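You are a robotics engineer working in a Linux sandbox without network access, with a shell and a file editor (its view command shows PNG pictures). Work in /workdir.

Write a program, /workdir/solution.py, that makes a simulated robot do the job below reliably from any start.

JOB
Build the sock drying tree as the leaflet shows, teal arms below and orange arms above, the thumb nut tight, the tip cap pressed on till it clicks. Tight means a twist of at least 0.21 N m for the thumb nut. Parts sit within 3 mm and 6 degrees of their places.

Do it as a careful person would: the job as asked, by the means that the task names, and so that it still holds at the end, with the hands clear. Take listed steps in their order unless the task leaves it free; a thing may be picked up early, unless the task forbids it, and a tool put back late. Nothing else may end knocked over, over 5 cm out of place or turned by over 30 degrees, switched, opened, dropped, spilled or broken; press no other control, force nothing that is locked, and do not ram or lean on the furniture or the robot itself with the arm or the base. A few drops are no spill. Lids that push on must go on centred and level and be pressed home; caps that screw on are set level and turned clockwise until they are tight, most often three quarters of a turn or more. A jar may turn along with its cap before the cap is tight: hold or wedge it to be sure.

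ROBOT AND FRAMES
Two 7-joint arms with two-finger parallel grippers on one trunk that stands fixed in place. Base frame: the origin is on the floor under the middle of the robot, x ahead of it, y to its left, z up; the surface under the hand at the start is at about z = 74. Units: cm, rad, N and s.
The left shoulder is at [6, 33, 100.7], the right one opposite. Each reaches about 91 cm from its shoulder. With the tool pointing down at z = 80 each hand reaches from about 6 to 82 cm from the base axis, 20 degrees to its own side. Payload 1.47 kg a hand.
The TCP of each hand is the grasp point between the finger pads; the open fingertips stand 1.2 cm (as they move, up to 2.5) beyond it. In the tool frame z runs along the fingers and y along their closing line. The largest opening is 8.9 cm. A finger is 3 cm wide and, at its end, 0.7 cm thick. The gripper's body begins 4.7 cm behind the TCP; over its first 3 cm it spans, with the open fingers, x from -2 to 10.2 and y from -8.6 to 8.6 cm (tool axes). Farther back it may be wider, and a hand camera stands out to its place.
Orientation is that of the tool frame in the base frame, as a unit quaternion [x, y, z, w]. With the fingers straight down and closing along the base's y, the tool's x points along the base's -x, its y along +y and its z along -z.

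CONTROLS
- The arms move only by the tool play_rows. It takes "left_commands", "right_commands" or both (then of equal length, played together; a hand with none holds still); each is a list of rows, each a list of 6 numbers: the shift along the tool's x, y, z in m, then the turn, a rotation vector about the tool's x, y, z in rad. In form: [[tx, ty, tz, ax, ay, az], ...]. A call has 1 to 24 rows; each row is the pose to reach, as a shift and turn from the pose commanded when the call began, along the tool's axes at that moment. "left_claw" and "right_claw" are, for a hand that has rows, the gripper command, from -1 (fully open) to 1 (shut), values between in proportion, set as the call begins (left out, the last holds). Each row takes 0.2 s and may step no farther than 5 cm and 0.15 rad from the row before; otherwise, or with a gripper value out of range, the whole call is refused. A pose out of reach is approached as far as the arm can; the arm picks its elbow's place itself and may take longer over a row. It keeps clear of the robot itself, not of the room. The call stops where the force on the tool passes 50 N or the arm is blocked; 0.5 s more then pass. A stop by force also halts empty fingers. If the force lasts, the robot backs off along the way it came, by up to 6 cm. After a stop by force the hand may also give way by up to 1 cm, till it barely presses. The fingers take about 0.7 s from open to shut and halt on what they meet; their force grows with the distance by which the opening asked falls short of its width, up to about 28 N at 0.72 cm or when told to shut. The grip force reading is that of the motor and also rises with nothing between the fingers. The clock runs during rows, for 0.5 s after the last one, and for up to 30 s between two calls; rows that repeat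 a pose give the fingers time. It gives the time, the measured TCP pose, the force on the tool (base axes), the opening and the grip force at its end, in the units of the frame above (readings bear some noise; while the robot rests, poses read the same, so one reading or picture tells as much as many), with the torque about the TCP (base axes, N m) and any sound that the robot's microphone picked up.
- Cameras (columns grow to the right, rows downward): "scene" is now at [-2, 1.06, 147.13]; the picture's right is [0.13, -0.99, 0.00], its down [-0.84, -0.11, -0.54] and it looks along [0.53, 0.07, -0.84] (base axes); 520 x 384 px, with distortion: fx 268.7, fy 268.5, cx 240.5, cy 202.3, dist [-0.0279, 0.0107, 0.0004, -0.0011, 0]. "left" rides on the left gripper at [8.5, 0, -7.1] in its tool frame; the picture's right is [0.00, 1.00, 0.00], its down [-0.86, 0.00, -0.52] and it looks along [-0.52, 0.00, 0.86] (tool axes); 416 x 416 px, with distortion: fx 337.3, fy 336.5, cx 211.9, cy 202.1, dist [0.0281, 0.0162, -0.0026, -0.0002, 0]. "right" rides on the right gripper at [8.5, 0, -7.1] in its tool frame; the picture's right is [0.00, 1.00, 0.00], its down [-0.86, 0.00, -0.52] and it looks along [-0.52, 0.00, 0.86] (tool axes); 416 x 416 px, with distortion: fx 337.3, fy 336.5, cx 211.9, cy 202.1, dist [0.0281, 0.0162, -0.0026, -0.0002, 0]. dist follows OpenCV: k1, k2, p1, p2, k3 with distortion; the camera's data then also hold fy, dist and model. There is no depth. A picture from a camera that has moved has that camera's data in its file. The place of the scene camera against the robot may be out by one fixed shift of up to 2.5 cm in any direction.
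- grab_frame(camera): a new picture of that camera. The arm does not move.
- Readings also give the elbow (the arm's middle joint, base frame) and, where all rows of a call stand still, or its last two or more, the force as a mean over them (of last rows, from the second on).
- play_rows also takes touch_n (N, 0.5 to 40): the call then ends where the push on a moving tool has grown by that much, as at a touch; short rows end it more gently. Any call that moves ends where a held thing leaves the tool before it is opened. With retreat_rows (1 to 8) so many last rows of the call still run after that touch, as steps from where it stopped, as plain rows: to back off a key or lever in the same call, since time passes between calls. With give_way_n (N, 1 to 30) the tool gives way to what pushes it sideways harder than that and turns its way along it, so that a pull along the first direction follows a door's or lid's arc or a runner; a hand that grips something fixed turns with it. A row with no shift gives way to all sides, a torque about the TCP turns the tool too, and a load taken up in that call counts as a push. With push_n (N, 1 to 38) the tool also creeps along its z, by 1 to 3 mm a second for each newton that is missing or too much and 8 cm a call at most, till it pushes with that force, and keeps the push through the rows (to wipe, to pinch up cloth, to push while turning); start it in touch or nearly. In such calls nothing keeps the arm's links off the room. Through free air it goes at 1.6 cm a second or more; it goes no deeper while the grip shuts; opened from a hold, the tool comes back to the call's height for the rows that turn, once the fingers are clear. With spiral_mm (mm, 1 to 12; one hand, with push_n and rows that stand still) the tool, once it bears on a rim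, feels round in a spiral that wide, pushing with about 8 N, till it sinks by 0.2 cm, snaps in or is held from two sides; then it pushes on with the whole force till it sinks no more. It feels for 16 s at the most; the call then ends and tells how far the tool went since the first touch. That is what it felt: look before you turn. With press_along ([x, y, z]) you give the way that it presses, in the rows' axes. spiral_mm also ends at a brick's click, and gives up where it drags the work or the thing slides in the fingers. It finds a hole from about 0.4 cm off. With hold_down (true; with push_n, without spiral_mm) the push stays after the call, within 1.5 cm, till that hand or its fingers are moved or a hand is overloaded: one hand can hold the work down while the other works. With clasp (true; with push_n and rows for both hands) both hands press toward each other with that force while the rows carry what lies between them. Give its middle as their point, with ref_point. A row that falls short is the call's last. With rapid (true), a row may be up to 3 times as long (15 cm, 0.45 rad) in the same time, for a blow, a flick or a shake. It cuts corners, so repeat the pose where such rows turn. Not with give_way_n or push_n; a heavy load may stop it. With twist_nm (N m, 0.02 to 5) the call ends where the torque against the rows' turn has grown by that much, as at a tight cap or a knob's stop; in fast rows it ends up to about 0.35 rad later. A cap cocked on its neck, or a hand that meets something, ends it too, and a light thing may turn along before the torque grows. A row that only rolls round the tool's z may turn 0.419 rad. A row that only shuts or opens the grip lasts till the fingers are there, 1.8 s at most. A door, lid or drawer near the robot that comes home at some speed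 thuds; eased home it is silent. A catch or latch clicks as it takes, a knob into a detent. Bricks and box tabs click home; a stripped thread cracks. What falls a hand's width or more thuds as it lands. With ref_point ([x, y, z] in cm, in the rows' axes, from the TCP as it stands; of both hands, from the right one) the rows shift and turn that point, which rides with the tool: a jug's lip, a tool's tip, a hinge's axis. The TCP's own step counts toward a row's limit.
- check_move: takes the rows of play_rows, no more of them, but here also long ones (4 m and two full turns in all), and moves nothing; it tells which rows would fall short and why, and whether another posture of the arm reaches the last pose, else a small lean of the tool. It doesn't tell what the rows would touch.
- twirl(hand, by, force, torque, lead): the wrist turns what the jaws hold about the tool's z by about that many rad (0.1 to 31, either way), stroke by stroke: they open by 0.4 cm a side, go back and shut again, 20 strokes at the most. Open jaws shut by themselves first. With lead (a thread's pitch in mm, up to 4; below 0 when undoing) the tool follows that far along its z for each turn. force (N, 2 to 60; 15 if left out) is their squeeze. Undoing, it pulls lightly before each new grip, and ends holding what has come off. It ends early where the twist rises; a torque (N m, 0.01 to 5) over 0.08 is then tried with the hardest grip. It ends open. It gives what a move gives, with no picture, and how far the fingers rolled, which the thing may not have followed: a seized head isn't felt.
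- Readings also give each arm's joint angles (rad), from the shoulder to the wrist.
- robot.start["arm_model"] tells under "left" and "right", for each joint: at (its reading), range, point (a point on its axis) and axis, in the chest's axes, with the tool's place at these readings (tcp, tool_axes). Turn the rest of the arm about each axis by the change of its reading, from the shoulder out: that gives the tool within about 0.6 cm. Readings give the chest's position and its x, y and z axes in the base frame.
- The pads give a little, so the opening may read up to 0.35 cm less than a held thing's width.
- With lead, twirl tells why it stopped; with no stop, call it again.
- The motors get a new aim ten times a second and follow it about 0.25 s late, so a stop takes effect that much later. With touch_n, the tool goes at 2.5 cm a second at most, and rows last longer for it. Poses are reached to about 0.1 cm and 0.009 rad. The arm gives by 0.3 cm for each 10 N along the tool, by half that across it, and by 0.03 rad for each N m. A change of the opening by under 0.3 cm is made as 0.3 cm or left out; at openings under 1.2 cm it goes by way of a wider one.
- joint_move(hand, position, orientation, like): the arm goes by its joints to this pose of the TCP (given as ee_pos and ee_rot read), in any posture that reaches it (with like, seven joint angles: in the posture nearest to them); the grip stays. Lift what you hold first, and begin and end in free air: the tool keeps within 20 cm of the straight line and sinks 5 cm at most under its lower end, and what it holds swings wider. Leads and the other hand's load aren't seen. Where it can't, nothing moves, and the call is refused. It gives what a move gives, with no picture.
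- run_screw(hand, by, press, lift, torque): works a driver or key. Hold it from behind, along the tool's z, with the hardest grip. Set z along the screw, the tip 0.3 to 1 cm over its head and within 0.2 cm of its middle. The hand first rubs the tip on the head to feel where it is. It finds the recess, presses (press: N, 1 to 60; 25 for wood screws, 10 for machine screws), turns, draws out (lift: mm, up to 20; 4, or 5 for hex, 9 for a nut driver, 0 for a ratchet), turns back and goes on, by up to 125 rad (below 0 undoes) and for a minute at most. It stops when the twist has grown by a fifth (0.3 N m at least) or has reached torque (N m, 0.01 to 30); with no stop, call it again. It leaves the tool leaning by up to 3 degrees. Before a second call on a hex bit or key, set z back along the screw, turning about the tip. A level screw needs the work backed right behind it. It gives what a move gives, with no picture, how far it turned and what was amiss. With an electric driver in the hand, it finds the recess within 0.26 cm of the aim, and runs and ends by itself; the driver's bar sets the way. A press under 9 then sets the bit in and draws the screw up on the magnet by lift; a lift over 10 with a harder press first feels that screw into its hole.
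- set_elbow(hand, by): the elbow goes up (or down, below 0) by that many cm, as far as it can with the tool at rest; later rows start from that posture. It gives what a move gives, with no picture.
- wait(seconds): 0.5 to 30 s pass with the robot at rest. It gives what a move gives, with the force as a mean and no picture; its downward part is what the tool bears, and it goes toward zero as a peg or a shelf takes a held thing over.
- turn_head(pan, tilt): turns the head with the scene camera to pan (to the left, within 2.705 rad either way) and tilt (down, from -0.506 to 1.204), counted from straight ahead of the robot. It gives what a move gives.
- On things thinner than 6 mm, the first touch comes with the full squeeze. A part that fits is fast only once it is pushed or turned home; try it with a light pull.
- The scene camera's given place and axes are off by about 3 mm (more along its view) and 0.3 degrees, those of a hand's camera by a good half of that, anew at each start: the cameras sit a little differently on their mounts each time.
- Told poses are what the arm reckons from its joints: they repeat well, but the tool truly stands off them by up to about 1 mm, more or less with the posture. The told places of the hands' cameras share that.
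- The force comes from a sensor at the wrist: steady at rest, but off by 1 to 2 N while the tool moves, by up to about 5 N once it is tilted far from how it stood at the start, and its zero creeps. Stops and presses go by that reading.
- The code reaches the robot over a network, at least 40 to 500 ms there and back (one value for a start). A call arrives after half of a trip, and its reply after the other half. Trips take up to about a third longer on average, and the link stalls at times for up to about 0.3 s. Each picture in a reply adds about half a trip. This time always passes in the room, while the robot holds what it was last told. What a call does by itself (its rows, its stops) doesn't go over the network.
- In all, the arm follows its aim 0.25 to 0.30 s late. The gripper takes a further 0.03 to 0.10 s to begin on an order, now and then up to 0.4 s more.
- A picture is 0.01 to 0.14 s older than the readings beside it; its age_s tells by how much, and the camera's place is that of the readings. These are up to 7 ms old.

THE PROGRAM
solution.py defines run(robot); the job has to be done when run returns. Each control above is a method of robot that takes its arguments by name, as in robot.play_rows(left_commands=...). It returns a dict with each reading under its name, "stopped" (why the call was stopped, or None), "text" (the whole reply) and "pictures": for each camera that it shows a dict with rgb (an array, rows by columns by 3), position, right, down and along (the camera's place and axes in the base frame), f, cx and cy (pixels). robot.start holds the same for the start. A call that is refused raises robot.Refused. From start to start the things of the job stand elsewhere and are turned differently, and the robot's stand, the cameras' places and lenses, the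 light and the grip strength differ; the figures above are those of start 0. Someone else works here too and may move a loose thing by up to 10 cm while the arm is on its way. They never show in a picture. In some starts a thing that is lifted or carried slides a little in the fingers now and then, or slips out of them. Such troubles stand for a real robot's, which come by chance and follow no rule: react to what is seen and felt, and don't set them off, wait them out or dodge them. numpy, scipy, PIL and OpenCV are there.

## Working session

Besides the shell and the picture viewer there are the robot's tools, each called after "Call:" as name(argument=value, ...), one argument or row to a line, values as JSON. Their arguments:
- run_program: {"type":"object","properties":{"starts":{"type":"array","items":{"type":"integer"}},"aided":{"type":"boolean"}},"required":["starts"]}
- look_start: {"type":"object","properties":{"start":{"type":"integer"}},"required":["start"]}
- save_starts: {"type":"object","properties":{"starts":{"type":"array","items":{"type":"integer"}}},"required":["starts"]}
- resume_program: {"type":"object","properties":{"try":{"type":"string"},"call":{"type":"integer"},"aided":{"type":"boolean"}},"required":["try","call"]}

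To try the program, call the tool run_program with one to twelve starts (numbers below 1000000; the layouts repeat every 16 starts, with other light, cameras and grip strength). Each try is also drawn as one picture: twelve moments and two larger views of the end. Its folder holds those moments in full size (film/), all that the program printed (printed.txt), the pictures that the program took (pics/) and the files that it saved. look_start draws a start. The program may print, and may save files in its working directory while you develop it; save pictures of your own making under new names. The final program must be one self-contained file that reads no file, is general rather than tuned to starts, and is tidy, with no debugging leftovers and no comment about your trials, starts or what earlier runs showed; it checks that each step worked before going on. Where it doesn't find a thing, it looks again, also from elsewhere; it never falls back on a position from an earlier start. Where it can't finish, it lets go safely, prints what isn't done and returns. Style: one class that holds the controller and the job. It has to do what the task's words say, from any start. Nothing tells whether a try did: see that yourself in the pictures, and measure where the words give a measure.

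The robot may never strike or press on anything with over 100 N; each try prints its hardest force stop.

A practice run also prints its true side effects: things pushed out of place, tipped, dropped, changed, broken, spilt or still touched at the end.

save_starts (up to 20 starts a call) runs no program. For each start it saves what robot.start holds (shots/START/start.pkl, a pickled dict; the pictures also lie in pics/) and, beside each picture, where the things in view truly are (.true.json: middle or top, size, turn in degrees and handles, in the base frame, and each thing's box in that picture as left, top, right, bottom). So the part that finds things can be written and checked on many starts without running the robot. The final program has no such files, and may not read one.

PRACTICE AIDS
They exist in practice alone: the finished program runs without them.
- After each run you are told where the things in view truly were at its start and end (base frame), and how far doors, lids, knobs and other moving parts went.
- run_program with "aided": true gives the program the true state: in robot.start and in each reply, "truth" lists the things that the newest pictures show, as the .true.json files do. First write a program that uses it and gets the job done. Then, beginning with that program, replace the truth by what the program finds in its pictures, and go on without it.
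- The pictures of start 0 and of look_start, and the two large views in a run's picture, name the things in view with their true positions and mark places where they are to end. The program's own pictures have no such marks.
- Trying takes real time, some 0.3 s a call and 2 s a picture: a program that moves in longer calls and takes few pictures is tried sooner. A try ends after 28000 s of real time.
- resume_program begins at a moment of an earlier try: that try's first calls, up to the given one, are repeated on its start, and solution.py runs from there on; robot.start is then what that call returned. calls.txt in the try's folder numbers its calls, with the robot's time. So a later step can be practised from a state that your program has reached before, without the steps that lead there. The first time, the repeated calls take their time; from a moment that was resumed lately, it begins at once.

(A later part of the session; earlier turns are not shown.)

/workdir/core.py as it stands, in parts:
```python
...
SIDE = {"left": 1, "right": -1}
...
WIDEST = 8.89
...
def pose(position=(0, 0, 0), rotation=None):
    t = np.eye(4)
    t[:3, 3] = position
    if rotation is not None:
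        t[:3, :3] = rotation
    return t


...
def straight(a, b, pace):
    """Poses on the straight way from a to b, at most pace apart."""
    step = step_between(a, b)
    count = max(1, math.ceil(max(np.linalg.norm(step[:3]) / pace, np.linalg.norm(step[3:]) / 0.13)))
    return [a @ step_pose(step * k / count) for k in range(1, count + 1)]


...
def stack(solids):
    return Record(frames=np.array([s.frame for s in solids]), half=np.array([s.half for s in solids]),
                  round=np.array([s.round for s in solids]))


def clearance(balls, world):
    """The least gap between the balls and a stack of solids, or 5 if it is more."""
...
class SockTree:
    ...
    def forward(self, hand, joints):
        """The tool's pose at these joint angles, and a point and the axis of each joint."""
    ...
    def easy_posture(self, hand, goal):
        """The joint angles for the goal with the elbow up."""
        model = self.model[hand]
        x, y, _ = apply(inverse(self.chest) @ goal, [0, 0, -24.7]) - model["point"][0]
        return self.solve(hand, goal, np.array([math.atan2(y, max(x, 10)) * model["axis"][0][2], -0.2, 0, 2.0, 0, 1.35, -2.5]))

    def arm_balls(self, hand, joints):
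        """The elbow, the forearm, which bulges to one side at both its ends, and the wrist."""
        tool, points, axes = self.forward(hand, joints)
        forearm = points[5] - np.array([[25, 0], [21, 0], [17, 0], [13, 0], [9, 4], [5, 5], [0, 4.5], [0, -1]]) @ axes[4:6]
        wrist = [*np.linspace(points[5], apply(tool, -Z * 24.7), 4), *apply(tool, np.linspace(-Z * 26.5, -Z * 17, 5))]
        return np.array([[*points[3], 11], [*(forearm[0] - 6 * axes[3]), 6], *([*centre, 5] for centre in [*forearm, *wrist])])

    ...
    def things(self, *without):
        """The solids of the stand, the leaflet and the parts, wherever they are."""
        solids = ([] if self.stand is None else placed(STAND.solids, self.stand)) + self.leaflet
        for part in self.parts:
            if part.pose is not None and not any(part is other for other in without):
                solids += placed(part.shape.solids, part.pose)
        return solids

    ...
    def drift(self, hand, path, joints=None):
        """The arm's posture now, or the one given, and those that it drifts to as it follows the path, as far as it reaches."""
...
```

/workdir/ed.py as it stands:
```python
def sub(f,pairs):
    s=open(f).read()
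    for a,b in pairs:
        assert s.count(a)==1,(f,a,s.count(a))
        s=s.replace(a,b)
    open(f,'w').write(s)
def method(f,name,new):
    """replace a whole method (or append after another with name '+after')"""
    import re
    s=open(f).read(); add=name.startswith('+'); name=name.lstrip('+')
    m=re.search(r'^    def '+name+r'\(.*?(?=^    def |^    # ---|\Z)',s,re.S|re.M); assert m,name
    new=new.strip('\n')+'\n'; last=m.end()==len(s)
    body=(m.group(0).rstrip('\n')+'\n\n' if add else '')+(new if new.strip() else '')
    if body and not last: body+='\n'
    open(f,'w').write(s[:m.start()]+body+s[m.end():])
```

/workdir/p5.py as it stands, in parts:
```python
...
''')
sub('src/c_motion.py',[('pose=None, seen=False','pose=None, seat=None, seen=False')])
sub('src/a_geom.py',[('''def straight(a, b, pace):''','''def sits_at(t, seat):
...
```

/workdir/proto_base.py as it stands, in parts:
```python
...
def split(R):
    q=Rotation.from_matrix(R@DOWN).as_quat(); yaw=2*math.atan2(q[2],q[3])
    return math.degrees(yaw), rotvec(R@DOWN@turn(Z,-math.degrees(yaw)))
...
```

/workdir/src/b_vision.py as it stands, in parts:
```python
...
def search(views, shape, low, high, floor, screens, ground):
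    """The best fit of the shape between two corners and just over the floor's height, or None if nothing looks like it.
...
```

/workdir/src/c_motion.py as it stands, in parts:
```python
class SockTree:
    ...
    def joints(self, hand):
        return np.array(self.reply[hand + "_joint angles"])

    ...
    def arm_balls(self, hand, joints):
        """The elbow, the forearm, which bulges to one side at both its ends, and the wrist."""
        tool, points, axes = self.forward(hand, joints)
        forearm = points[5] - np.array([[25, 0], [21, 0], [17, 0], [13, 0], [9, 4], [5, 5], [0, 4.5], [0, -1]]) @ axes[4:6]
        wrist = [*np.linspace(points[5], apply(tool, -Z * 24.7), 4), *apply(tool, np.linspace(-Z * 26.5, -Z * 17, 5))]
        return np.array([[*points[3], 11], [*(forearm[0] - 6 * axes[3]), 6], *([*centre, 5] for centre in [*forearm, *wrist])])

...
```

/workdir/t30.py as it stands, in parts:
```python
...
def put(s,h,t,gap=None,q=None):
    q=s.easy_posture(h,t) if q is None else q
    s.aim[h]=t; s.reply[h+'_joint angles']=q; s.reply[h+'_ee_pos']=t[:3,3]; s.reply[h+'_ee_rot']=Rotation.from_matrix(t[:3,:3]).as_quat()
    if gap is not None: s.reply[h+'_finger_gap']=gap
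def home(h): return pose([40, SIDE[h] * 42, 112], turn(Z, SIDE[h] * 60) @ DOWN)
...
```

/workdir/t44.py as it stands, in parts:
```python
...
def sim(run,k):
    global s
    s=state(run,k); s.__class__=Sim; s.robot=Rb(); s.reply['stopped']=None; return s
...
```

```bash
cd /workdir && cat t30.py t44.py t45.py t47.py; grep "LEAN\|arm in the way" runs/041_*/log.txt | grep -v "start8[15]" | cut -c1-200
```

```text
from data import *
import sys,time
def state(run,k):
    _,d=pickle.load(open(f'runs/{run}/state_{k}.pk','rb')); s=SockTree.__new__(SockTree); s.__dict__.update(d)
    for p in s.parts: p.shape=SHAPES[p.name]
    return s
def put(s,h,t,gap=None,q=None):
    q=s.easy_posture(h,t) if q is None else q
    s.aim[h]=t; s.reply[h+'_joint angles']=q; s.reply[h+'_ee_pos']=t[:3,3]; s.reply[h+'_ee_rot']=Rotation.from_matrix(t[:3,:3]).as_quat()
    if gap is not None: s.reply[h+'_finger_gap']=gap
def home(h): return pose([40, SIDE[h] * 42, 112], turn(Z, SIDE[h] * 60) @ DOWN)
if __name__=='__main__':
    s=state('029_start45',5)
    p=pickle.load(open(sorted(glob.glob('runs/029_start45/*.pkl'))[85],'rb'))
    T=[t for t in p['truth'] if 'teal clip' in t['name'] and t['centre'][2]<82][0]; print(T)
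    part=[p for p in s.loose() if p.name=='teal arm'][0]; sh=part.shape
    part.pose=pose(T['centre'],turn(Z,T['yaw']))@pose([-(sh.length/2-.31),0,.94]); part.misses=[]
    print(s.middle(part),s.stand[:3,3])
    for h in SIDE: put(s,h,home(h),WIDEST)
    pl=s.plan(part,s.rests(part,s.middle(part)),rough=True); h=pl.hand
    tool=part.pose@pl.grasp.tool; print(h,tool)
    s.reply[h+'_finger_gap']=pl.gap
    W=s.world(h)
    print([round(clearance(moved(s.load_balls(h),tool@pose(-Z*b)),W),2) for b in range(0,24,2)])
    print('route in',next(s.routes(h,s.aim[h],s.joints(h),tool@pose(-Z*5)),None) is not None)
    goal=tool@pose(-Z*5); print('easy',s.easy_posture(h,goal),'from home',s.solve(h,goal,s.joints(h)),'home',s.joints(h))
    print(np.array(s.model[h]['range']))
    for z in (100,110): print(s.solve(h,pose(Z*(z-86))@goal,s.joints(h)),s.easy_posture(h,pose(Z*(z-86))@goal))
    for roll in (50,-50):
        stage=pose(Z*max(0,112-goal[2,3]))@goal@spin(Z,roll); q=s.easy_posture(h,stage); t=time.time()
        print(roll,q,q is not None and any(s.routes(h,stage,q,goal)),any(s.routes(h,s.aim[h],s.joints(h),stage)),time.time()-t)
    put(s,h,tool,1.0); L=s.headroom(h,part); print("lift",L); put(s,h,pose(Z*L)@tool,1.0); s.take(part,pl)
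    print('held clearance',[round(clearance(moved(s.load_balls(h),pose(Z*b)@tool),s.world(h)),2) for b in range(0,24,2)])
    rest=s.held_way(h,s.rests(part,s.aim[h][:3,3])); print(rest)
    t=time.time(); print('out',any(s.routes(h,s.aim[h],s.joints(h),pose(Z*4)@rest@inverse(part.grip))),time.time()-t)
from t30 import *
class Sim(SockTree):
    def route(s,h,g): return next(s.routes(h,s.aim[h],s.joints(h),g),None)
    def play(s,h,poses,gap=None,**o):
        for t in poses:
            q=s.solve(h,t,s.joints(h))
            if q is None: print('short'); return False
            put(s,h,t,gap,q)
        return True
    def note(s,tag,**k): print('  ',tag,k)
class Rb:
    Refused=KeyError
    def joint_move(_,hand,position,like,orientation):
        put(s,hand,pose(position,Rotation.from_quat(orientation).as_matrix()),None,np.array(like)); print('  joint_move',np.array(like)); return s.reply
def sim(run,k):
    global s
    s=state(run,k); s.__class__=Sim; s.robot=Rb(); s.reply['stopped']=None; return s
if __name__=='__main__':
  s=sim('032_start54',15); print(np.array(s.model['right']['range']).T)
  for h in SIDE: put(s,h,home(h),WIDEST)
  for n in range(132,137):
    v=loadview(f'runs/032_start54/{n}_right.pkl'); s.reply['right_finger_gap']=WIDEST if n>133 else 3
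    print(n,v.tool[:3,3],v.tool[:3,2],s.travel('right',v.tool),s.joints('right'),s.easy_posture('right',v.tool))
  t=time.time(); print(s.travel('right',home('right')),time.time()-t,s.joints('right'))
  print(clearance(moved(s.load_balls('right'),s.aim['right']),s.world('right')))
  for n in range(137,149):
    v=loadview(glob.glob(f'runs/032_start54/{n}_*.pkl')[0]); print(n,v.hand,v.tool[:3,3],v.tool[:3,2])
from data import *
import sys
ims=[]
for n in range(int(sys.argv[2]),int(sys.argv[3])):
    v=loadview(glob.glob(f'runs/{sys.argv[1]}/{n:03d}_*.pkl')[0]); print(n,v.hand,v.saved['t'],v.tool[:3,3],'z',v.tool[:3,2],'x',v.tool[:3,0],[(t['name'],t['centre']) for t in v.truth if sys.argv[4] in t['name']]); ims.append(v.rgb[::-1,::-1,::-1])
for f in sorted(glob.glob(f'runs/{sys.argv[1]}/film/*'))[int(sys.argv[5]):int(sys.argv[6])]: ims.append(cv2.imread(f))
sheet(ims,W=1700)
# offline: plans for every stage of stored runs, compare availability and time
from t44 import *
import t44
for run in sys.argv[1:]:
  for k in (1,2,5,6,7,9,12,13,14,15):
    s=sim(run,k)
    for h in SIDE: put(s,h,home(h),WIDEST)
    c=[p for p in s.loose() if p.name==STEPS[k] and p.pose is not None]
    if not c: continue
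    part=c[0]; t=time.time(); pl=s.plan(part,s.seats(part))
    if pl is None: print(run,k,part.name,'NO PLAN'); continue
    part.pose=part.pose@pl.flip; h=pl.hand; s.reply[h+'_finger_gap']=pl.gap
    a=s.travel(h,part.pose@pl.grasp.tool@pose(-Z*5)); s.line(h,part.pose@pl.grasp.tool); s.reply[h+'_finger_gap']=pl.grasp.width
    L=s.headroom(h,part); s.take(part,pl); s.shift(h,Z*L)
    b=s.travel(h,pose(Z*2)@s.entry(part,pl.seat)@pl.grasp.tool); s.shift(h,-Z*2); d=s.lowest(s.aim[h],hand_balls(s.gap(h)+.5),s.world(h),s.descent(part,pl.seat))
    print(run,k,part.name,h,round(pl.cost,1),a,b,round(d,1),round(s.arm_depth(h,d),1),round(time.time()-t))
runs/041_start80/log.txt: 1321/219 arm in the way joints=[-0.42 -0.01 -0.08 2.5 0.67 0.78 1.03]
runs/041_start84/log.txt: 1316/193 arm in the way joints=[1.66 -0.39 -1.23 2.58 -0.18 0.66 -1.24]
runs/041_start86/log.txt:  LEAN 419 play_rows the right forearm leant on something, up to 55 N [39.86, 41.91, 112.05] [59.89, 3.0, 79.61]
runs/041_start86/log.txt:  LEAN 419 play_rows stopped in row 8 (right hand): the arm was blocked (forearm on something outside); the commanded pose is now the measured one [39.86, 41.91, 112.05] [59.8
runs/041_start86/log.txt:  LEAN 421 play_rows the right forearm leant on something, up to 45 N [39.97, 41.96, 112.0] [64.63, 2.5, 89.94]
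runs/041_start87/log.txt: 327/48 arm in the way joints=[-0.2 0.24 0.21 2.12 0.24 0.62 -0.96]
runs/041_start87/log.txt: 2236/286 arm in the way joints=[0.43 1.07 1.07 1.54 -1 0.78 -1.03]
runs/041_start87/log.txt: 2319/309 arm in the way joints=[0.47 1.12 1.1 1.43 -0.95 0.93 -1.16]
runs/041_start90/log.txt: 327/48 arm in the way joints=[0.07 0.07 0.17 2.36 -0.02 0.45 -0.01]
runs/041_start90/log.txt: 423/87 arm in the way joints=[0.02 0.12 0.18 2.28 0.25 0.54 -0.79]
runs/041_start90/log.txt: 555/124 arm in the way joints=[0.07 0.1 0.23 2.31 -0.31 0.53 -2.33]
runs/041_start90/log.txt: 1013/160 arm in the way joints=[-0.39 -0.72 1.65 2.38 0.55 0.98 0.4]
runs/041_start90/log.txt: 2106/303 arm in the way joints=[-0.4 0.45 0.36 1.91 0.21 1.2 0.62]
runs/041_start91/log.txt: 1372/242 arm in the way joints=[0.04 0.66 0.51 1.71 -0.67 0.69 -2.24]
runs/041_start92/log.txt: 1936/345 arm in the way joints=[-0.73 -0.44 1.77 2.36 0.04 0.04 -0.93]
```

```bash
cd /workdir && cat > t54.py <<'EOF'
# why "arm in the way"?
from t44 import *
import re
for f in sorted(glob.glob('runs/041_*/log.txt')):
    run=f.split('/')[1]; k=0; hand=None; name=None
    for line in open(f):
        if line.startswith('=='): k=int(line.split()[1])
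        m=re.search(r'pick name=(.*) hand=(\w+)',line)
        if m: name,hand=m.groups(); pk=line
        if 'arm in the way' in line:
            q=np.array(line.split('[')[1].split(']')[0].split(),float)
            try: s=sim(run,max(k,1))
            except Exception as e: print(run,k,'nostate'); continue
            t=s.forward(hand,q)[0]
            Q=s.drift(hand,straight(t,t@pose(Z*5),2.0),q)
            names=['table','board','r+31','r+21','r-21','r-28','sup','sup','sup','sup']+['shL','shR','trunk','wallR','wallB']
            solids=s.ground+s.room+s.things()
            out=[]
            for qq in (Q[0],Q[-1]):
                B=s.arm_balls(hand,qq)
                c=np.array([[clearance(b[None],stack([x])) for x in solids] for b in B])
                i,j=np.unravel_index(c.argmin(),c.shape)
                out.append((round(c.min(),1),int(i),names[j] if j<len(names) else solids[j].frame[:3,3].round(0).tolist(),B[i,:3].round(0).tolist()))
            e=s.easy_posture(hand,t@pose(Z*5))
            print(run,k,name,hand,'tool',t[:3,3].round(0),t[:3,2].round(2),out,'easy',e.round(2),round(clearance(s.arm_balls(hand,e),stack(solids)),1),'q',q)
EOF
python3 t54.py
```

```text
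041_start80 5 teal arm left tool [43. 45. 84.] [ 0.2  -0.39 -0.9 ] [(np.float64(5.0), 0, 'table', [10.0, 35.0, 130.0]), (np.float64(0.4), 1, [44.0, 44.0, 78.0], [49.0, 46.0, 82.0])] easy [-0.38  0.12 -0.04  2.51  0.81  0.65  0.94] 0.4 q [-0.42 -0.01 -0.08  2.5   0.67  0.78  1.03]
041_start81 0 nostate
041_start81 0 nostate
041_start81 0 nostate
041_start84 7 short spacer left tool [38. 13. 85.] [-0.07 -0.25 -0.97] [(np.float64(0.1), 2, [50.0, 6.0, 88.0], [45.0, 10.0, 91.0]), (np.float64(-1.3), 2, [38.0, 11.0, 78.0], [41.0, 10.0, 83.0])] easy [ 0.55  0.01 -0.03  2.59  0.51  0.54 -1.74] -1.0 q [ 1.66 -0.39 -1.23  2.58 -0.18  0.66 -1.24]
041_start87 0 long spacer left tool [59. 30. 86.] [ 0.18 -0.19 -0.97] [(np.float64(3.4), 1, [75.0, 11.0, 87.0], [65.0, 26.0, 92.0]), (np.float64(1.4), 1, [75.0, 11.0, 87.0], [64.0, 25.0, 85.0])] easy [-0.01  0.36  0.05  2.11  0.34  0.52 -1.03] 1.1 q [-0.2   0.24  0.21  2.12  0.24  0.62 -0.96]
041_start87 14 thumb nut right tool [28. 32. 82.] [-0.05  0.36 -0.93] [(np.float64(1.5), 8, [40.0, 13.0, 96.0], [35.0, 17.0, 102.0]), (np.float64(-1.5), 8, [40.0, 13.0, 96.0], [34.0, 18.0, 98.0])] easy [ 1.16  0.83  0.08  1.51  0.25  0.49 -1.74] 2.8 q [ 0.43  1.07  1.07  1.54 -1.    0.78 -1.03]
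041_start87 14 thumb nut right tool [28. 32. 82.] [-0.09  0.28 -0.96] [(np.float64(2.2), 8, [40.0, 13.0, 96.0], [35.0, 18.0, 103.0]), (np.float64(-0.9), 7, [40.0, 13.0, 96.0], [36.0, 15.0, 100.0])] easy [ 1.17  0.86  0.07  1.42  0.23  0.64 -1.78] 2.2 q [ 0.47  1.12  1.1   1.43 -0.95  0.93 -1.16]
041_start90 0 long spacer left tool [54. 21. 87.] [ 0.25 -0.06 -0.97] [(np.float64(5.0), 0, 'table', [13.0, 32.0, 130.0]), (np.float64(1.8), 1, 'board', [54.0, 15.0, 83.0])] easy [ 0.24  0.22  0.    2.34  0.01  0.32 -0.03] 1.6 q [ 0.07  0.07  0.17  2.36 -0.02  0.45 -0.01]
041_start90 0 long spacer left tool [55. 21. 87.] [ 0.18 -0.19 -0.97] [(np.float64(3.3), 2, [68.0, 1.0, 87.0], [59.0, 22.0, 91.0]), (np.float64(1.4), 2, [68.0, 1.0, 87.0], [58.0, 21.0, 84.0])] easy [ 0.19  0.25  0.04  2.26  0.33  0.42 -0.85] 1.2 q [ 0.02  0.12  0.18  2.28  0.25  0.54 -0.79]
041_start90 0 long spacer left tool [54. 20. 87.] [ 0.25  0.06 -0.97] [(np.float64(5.0), 0, 'table', [14.0, 31.0, 129.0]), (np.float64(2.5), 2, [68.0, 1.0, 87.0], [56.0, 19.0, 84.0])] easy [ 0.31  0.24 -0.04  2.3  -0.31  0.4  -2.33] 2.3 q [ 0.07  0.1   0.23  2.31 -0.31  0.53 -2.33]
041_start90 2 thumb nut left tool [21. -1. 82.] [ 0.19  0.25 -0.95] [(np.float64(0.8), 8, 'trunk', [8.0, -5.0, 105.0]), (np.float64(-0.6), 1, 'board', [24.0, -11.0, 81.0])] easy [ 1.24  0.16  0.01  2.45 -0.39  0.75  1.12] 1.1 q [-0.39 -0.72  1.65  2.38  0.55  0.98  0.4 ]
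041_start90 13 lock disc left tool [51. 29. 83.] [-0.34 -0.36 -0.87] [(np.float64(1.9), 1, [68.0, 1.0, 87.0], [71.0, 30.0, 91.0]), (np.float64(-1.0), 1, [68.0, 1.0, 87.0], [67.0, 27.0, 85.0])] easy [-0.04  0.46 -0.    2.    0.4   1.11  0.49] 1.2 q [-0.4   0.45  0.36  1.91  0.21  1.2   0.62]
041_start91 7 short spacer right tool [64. -5. 82.] [ 0.26  0.   -0.96] [(np.float64(4.8), 0, 'shR', [27.0, -30.0, 121.0]), (np.float64(5.0), 0, 'table', [30.0, -29.0, 118.0])] easy [ 0.49  0.71 -0.04  1.69 -0.18  0.51 -2.54] 5.0 q [ 0.04  0.66  0.51  1.71 -0.67  0.69 -2.24]
041_start92 9 orange arm right tool [37. 15. 94.] [ 0.58  0.37 -0.72] [(np.float64(1.7), 0, 'trunk', [-1.0, -20.0, 127.0]), (np.float64(-1.0), 0, 'trunk', [3.0, -16.0, 125.0])] easy [ 1.1   0.26 -0.14  2.12 -1.36  0.25  0.13] 5.0 q [-0.73 -0.44  1.77  2.36  0.04  0.04 -0.93]
```

```bash
cd /workdir && grep -A8 "def arm_balls" src_bak7/c_motion.py; cat t52.py; cat > t55.py <<'EOF'
from t44 import *
s=sim('041_start90',3)
for h in SIDE:
    put(s,h,home(h),WIDEST); q=s.joints(h); t,p,a=s.forward(h,q)
    print(h,q); print(np.hstack([p,a]).round(2)); print(s.arm_balls(h,q).round(1))
EOF
python3 t55.py
```

```text
    def arm_balls(self, hand, joints):
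        """The elbow, the forearm with its bow to one side, and the wrist."""
        tool, points, axes = self.forward(hand, joints)
        elbow, wrist = points[3], points[5]
        back = axes[4] * (axes[4] @ (elbow - wrist))
        bow = wrist + 7 * axes[5] + 0.2 * back
        links = [(wrist + back, wrist), (wrist, apply(tool, -Z * 24.7)), apply(tool, [-Z * 26.5, -Z * 17])]
        balls = [[*centre, 5.0] for a, b in links for centre in np.linspace(a, b, 7)]
        return np.array([[*elbow, 11.0], [*(wrist + 5 * axes[5]), 4.8], [*bow, 3.5], *balls])
from t44 import *
def draw(im,v,B,sc):
    m=np.zeros(im.shape[:2],np.uint8)
    for b in B:
        d=apply(inverse(v.frame),b[:3])
        if d[2]<8: continue
        u=unit(b[:3]-v.frame[:3,3]); a=unit(np.cross(u,Z)); c=np.cross(u,a)
        P=project(v,np.array([b[:3]+b[3]*(a*math.cos(t)+c*math.sin(t)) for t in np.linspace(0,6.28,30)]))
        cv2.fillConvexPoly(m,((P+.5)*sc).astype(np.int32),1)
    cv2.drawContours(im,cv2.findContours(m,cv2.RETR_LIST,cv2.CHAIN_APPROX_NONE)[0],-1,(0,0,255),1)
s=sim('038_start87',0); ims=[]
def balls(self,hand,joints):
    tool, points, axes = self.forward(hand, joints)
    elbow, wrist = points[3], points[5]
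    forearm = wrist - np.array([[25, 0], [21, 0], [17, 0], [13, 0.5], [9, 4], [5, 5], [0, 4], [0, 0]]) @ axes[4:6]
    others = [elbow, elbow - 5 * axes[3], (elbow+forearm[0])/2 - 4*axes[3], *apply(tool, np.outer([-17, -20, -23, -25.5], Z)), (wrist + apply(tool, -Z * 25.5)) / 2]
    return np.array([[*c, 4.5] for c in [*forearm, *others]])
for q,p in pickle.load(open('runs/038_start87/arm.pk','rb')):
    v=make_view(p); im=cv2.resize(np.ascontiguousarray(p['rgb'][...,::-1]),None,fx=1.8,fy=1.8); draw(im,v,balls(s,'right',q) if len(sys.argv)<2 else s.arm_balls('right',q),1.8); ims.append(im[130:620])
sheet(ims,W=2100)
left [-0.27 -0.41  0.01  2.    0.    1.55 -2.36]
[[  6.    33.01 100.69   0.     0.    -1.  ]
 [  6.    33.01 100.69  -0.27   0.96   0.  ]
 [ -5.24  29.89 127.57   0.38   0.11  -0.92]
 [ -0.59  31.12 129.66  -0.26   0.97   0.  ]
 [ 32.65  40.03 136.67  -0.97  -0.26   0.02]
 [ 32.65  40.03 136.67  -0.26   0.97   0.  ]
 [ 39.99  42.   126.97  -0.    -0.     1.  ]]
[[ -0.6  31.1 129.7  11. ]
 [ 58.3  40.7 136.1   6. ]
 [ 56.8  46.5 136.1   5. ]
 [ 52.9  45.5 136.2   5. ]
 [ 49.1  44.4 136.3   5. ]
 [ 45.2  43.4 136.4   5. ]
 [ 42.4  38.5 136.5   5. ]
 [ 38.8  36.5 136.6   5. ]
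 [ 33.8  35.7 136.7   5. ]
 [ 32.4  41.  136.7   5. ]
 [ 32.7  40.  136.7   5. ]
 [ 35.1  40.7 136.7   5. ]
 [ 37.5  41.3 136.7   5. ]
 [ 40.   42.  136.7   5. ]
 [ 40.   42.  138.5   5. ]
 [ 40.   42.  136.1   5. ]
 [ 40.   42.  133.7   5. ]
 [ 40.   42.  131.4   5. ]
 [ 40.   42.  129.    5. ]]
right [-0.27 -0.41  0.01  2.    0.    1.55 -2.36]
[[  6.   -32.99 100.69   0.     0.     1.  ]
 [  6.   -32.99 100.69   0.27   0.96   0.  ]
 [ -5.23 -29.86 127.57  -0.38   0.11   0.92]
 [ -0.58 -31.1  129.65   0.26   0.97  -0.  ]
 [ 32.65 -40.02 136.67   0.97  -0.26  -0.02]
 [ 32.65 -40.02 136.67   0.26   0.97  -0.  ]
 [ 39.99 -41.99 126.97   0.    -0.    -1.  ]]
[[ -0.6 -31.1 129.7  11. ]
 [  7.  -39.3 137.2   6. ]
 [  8.5 -33.5 137.2   5. ]
 [ 12.4 -34.6 137.1   5. ]
 [ 16.2 -35.6 137.    5. ]
 [ 20.1 -36.6 137.    5. ]
 [ 22.9 -41.5 136.9   5. ]
 [ 26.5 -43.6 136.8   5. ]
 [ 31.5 -44.4 136.7   5. ]
 [ 32.9 -39.1 136.7   5. ]
 [ 32.7 -40.  136.7   5. ]
 [ 35.1 -40.7 136.7   5. ]
 [ 37.5 -41.3 136.7   5. ]
 [ 40.  -42.  136.7   5. ]
 [ 40.  -42.  138.5   5. ]
 [ 40.  -42.  136.1   5. ]
 [ 40.  -42.  133.7   5. ]
 [ 40.  -42.  131.4   5. ]
 [ 40.  -42.  129.    5. ]]
```

```bash
cd /workdir && ls runs/041_start90/film runs/041_start90 | head -40; cat e23.py; cat e22.py; cat data.py
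```

```text
runs/041_start90:
000_scene.pkl
001_left.pkl
002_left.pkl
003_left.pkl
004_left.pkl
005_left.pkl
006_left.pkl
007_left.pkl
008_left.pkl
009_left.pkl
010_left.pkl
011_right.pkl
012_right.pkl
013_right.pkl
014_right.pkl
015_right.pkl
016_right.pkl
017_right.pkl
018_right.pkl
019_right.pkl
020_right.pkl
021_left.pkl
022_left.pkl
023_left.pkl
024_left.pkl
025_left.pkl
026_left.pkl
027_left.pkl
028_left.pkl
029_left.pkl
030_left.pkl
031_left.pkl
032_left.pkl
033_left.pkl
034_left.pkl
035_left.pkl
036_left.pkl
037_left.pkl
038_left.pkl
def run(robot):
    s=Dev(Counter(robot)); s.find_stand(); h='right'; out=[]
    for q in ([0.6,0.2,0,1.9,0,1.2,-2],[0.6,0.2,0,1.9,0.8,0.9,-2],[0.6,0.2,0,1.9,1.6,0.8,-1],[0.6,0.2,0,1.9,-0.8,0.9,-1],[0.6,0.2,0,1.9,-1.6,0.8,-1],[0.6,0.2,0,1.9,0,0.0,0],[0.1,0.7,0.6,1.2,0.0,0.5,0],[0.7,0.7,-0.5,1.2,0.5,0.8,0]):
        q=np.array(q,float); t=s.forward(h,q)[0]; print(t[:3,3])
        if t[2,3]<104 : t=None
        if t is None:
            q[1]-=0.3; t=s.forward(h,q)[0]; print(' ->',t[:3,3])
        try: s.reply=robot.joint_move(hand=h,position=t[:3,3].tolist(),like=q.tolist(),orientation=Rotation.from_matrix(t[:3,:3]).as_quat().tolist())
        except robot.Refused as e: print(e); continue
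        P=s.forward(h,s.joints(h))[1]; d=(P[5]*0.6+P[3]*0.4)-[-2,1,147]
        robot.turn_head(pan=math.atan2(d[1],d[0]),tilt=math.atan2(-d[2],math.hypot(*d[:2])))
        out.append((s.joints(h),robot.grab_frame(camera='scene')['pictures']['scene']))
    pickle.dump(out,open('arm.pk','wb')); save(s,'0')
def run(robot):
    print(robot.start['text'])
    r=robot.wait(seconds=1); print(r['text'])
    r=robot.turn_head(pan=0.3,tilt=1.0)
    robot.grab_frame(camera='scene')
from core import *
import pickle,glob,json
np.set_printoptions(suppress=True,precision=2,linewidth=220)
def loadview(f):
    p=pickle.load(open(f,'rb')); v=make_view(p); v.frame=p['frame']; v.hand=p['hand']; v.fingers=p["fingers"]; v.load=[]; v.tool=p['tool']; v.truth=p['truth']; v.name=f; v.rgb=p['rgb']; v.saved=p
    return v
def survey(n):
    d=sorted(glob.glob(f'runs/*_start{n}'))[0]; cal=pickle.load(open(d+'/cal.pk','rb'))
    vs=[loadview(f) for f in sorted(glob.glob(d+'/*.pkl'))]
    for v in vs:
        if v.hand: v.frame=v.told@cal['err'][v.hand]
    return vs,cal,json.load(open(f'shots/{n%16}/pics/000_scene.true.json'))['things']
def sheet(ims,f='v/a.png',W=1600):
    rows=[];cur=[];w=0
    for i in ims:
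        if w+i.shape[1]>W and cur: rows.append(cur);cur=[];w=0
        cur.append(i);w+=i.shape[1]
    rows.append(cur); out=[]
    for r in rows:
        H=max(i.shape[0] for i in r); out.append(np.hstack([np.pad(i,((0,H-i.shape[0]),(0,0),(0,0))) for i in r]))
    W=max(a.shape[1] for a in out)
    cv2.imwrite(f,np.vstack([np.pad(a,((0,0),(0,W-a.shape[1]),(0,0))) for a in out]))
def overlay(view,items,sc=3,pad=15,crop=True,gamma=.75):
    px=[expected_edges(view,s,t,()).pixels for s,t in items]; allp=np.vstack(px) if px else np.zeros((0,2))
    H,W=view.image.shape[:2]
    if crop and len(allp): lo=np.clip(allp.min(0)-pad,0,[W,H]).astype(int);hi=np.clip(allp.max(0)+pad,0,[W,H]).astype(int)
    else: lo=np.array([0,0]);hi=np.array([W,H])
    im=(255*(view.rgb[lo[1]:hi[1],lo[0]:hi[0],::-1]/255)**gamma).astype(np.uint8)
    im=cv2.resize(im,None,fx=sc,fy=sc,interpolation=cv2.INTER_CUBIC)
    for q in allp:
        c=(q-lo+0.5)*sc-0.5; cv2.circle(im,(int(c[0]*16),int(c[1]*16)),10,(0,0,255),-1,cv2.LINE_AA,4)
    return np.ascontiguousarray(im[::-1,::-1]) if view.hand else im
```

```bash
cd /workdir && PYTHONPATH=. python3 - <<'EOF'
from ed import sub
sub('src/c_motion.py', [('''[0, 4.5], [0, -1]]) @ axes[4:6]
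''','''[0, 4.5], [0, -1]]) @ axes[4:6]
'''),
('''        forearm = points[5] - np.array([[25, 0], [21, 0], [17, 0], [13, 0], [9, 4], [5, 5], [0, 4.5], [0, -1]]) @ axes[4:6]
''','''        axes = axes * SIDE[hand]
        forearm = points[5] + np.array([[25, 0], [21, 0], [17, 0], [13, 0], [9, 4], [5, 5], [0, 4.5], [0, -1]]) @ axes[4:6]
'''),
('''[*(forearm[0] - 6 * axes[3]), 6]''','''[*(forearm[0] + 6 * axes[3]), 6]''')])
EOF
sed "s/h='right'/h='left'/" e23.py > e25.py; python3 mk.py e25.py
```

```text
(no output)
```

Call:
run_program(
  starts=[87],
  aided=true,
)

```text
start 87: the program ran to its end; ended at 52 s after 34 calls; force stops 0; side effects: none; picture: runs/042_start87/film.png
truly, at the start (base frame, cm): long spacer middle [60.6, 29.0, 77.7], turned -81.0 degrees; teal hub middle [50.5, 49.5, 75.5], turned 93.0 degrees; teal clip arm middle [62.1, 44.0, 75.1], turned 48.0 degrees; teal clip arm middle [36.8, 33.3, 77.5], turned 90.0 degrees; teal clip arm middle [41.3, 33.3, 77.5], turned 90.0 degrees; teal clip arm middle [45.8, 33.3, 77.5], turned 90.0 degrees; lock disc middle [54.3, 32.7, 76.3], turned -90.0 degrees; short spacer middle [58.2, 5.3, 77.7], turned -159.0 degrees; orange hub middle [61.1, -32.6, 74.8], turned -77.0 degrees; orange clip arm middle [36.7, -17.3, 77.5], turned 70.0 degrees; orange clip arm middle [44.4, -28.8, 76.9], turned 74.0 degrees; orange clip arm middle [60.9, -13.4, 75.7], turned -101.0 degrees; orange clip arm middle [57.4, -25.8, 76.9], turned 180.0 degrees; lock disc middle [54.3, -16.3, 76.3], turned -90.0 degrees; thumb nut middle [28.0, 34.0, 75.5], turned 132.0 degrees; yellow tip cap middle [30.3, 8.9, 76.2], turned -51.0 degrees
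truly, at the end (base frame, cm): long spacer middle [60.6, 29.0, 77.7], turned -81.0 degrees; teal hub middle [50.5, 49.5, 75.5], turned 93.0 degrees; teal clip arm middle [62.1, 44.0, 75.1], turned 48.0 degrees; teal clip arm middle [36.8, 33.3, 77.5], turned 90.0 degrees; teal clip arm middle [41.3, 33.3, 77.5], turned 90.0 degrees; teal clip arm middle [45.8, 33.3, 77.5], turned 90.0 degrees; lock disc middle [54.3, 32.7, 76.3], turned -90.0 degrees; short spacer middle [58.2, 5.3, 77.7], turned -159.0 degrees; orange hub middle [61.1, -32.6, 74.8], turned -77.0 degrees; orange clip arm middle [44.4, -28.8, 76.9], turned 74.0 degrees; orange clip arm middle [60.9, -13.4, 75.7], turned -101.0 degrees; orange clip arm middle [57.4, -25.8, 76.9], turned 180.0 degrees; thumb nut middle [28.0, 34.0, 75.5], turned 132.0 degrees; yellow tip cap middle [30.3, 8.9, 76.2], turned -51.0 degrees; sock tree leaflet middle [76.7, 10.7, 87.3], turned -86.0 degrees
[45.67  5.87 92.21]
 -> [ 45.98   5.67 106.79]
[47.71 -8.21 98.24]
 -> [ 46.19  -7.17 115.39]
[ 51.98 -13.46 106.65]
[59.53  9.09 98.24]
 -> [ 58.01  10.13 115.39]
[ 65.98   7.01 106.65]
[ 63.44  -6.28 111.88]
[ 74.37  -7.79 109.66]
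[ 76.32   4.21 101.21]
 -> [ 73.74   6.39 122.56]
```

```bash
cd /workdir && sed "s/038_start87/042_start87/g; s/'right'/'left'/g" t52.py > t56.py && python3 t56.py 1
```

```text
(no output)
```

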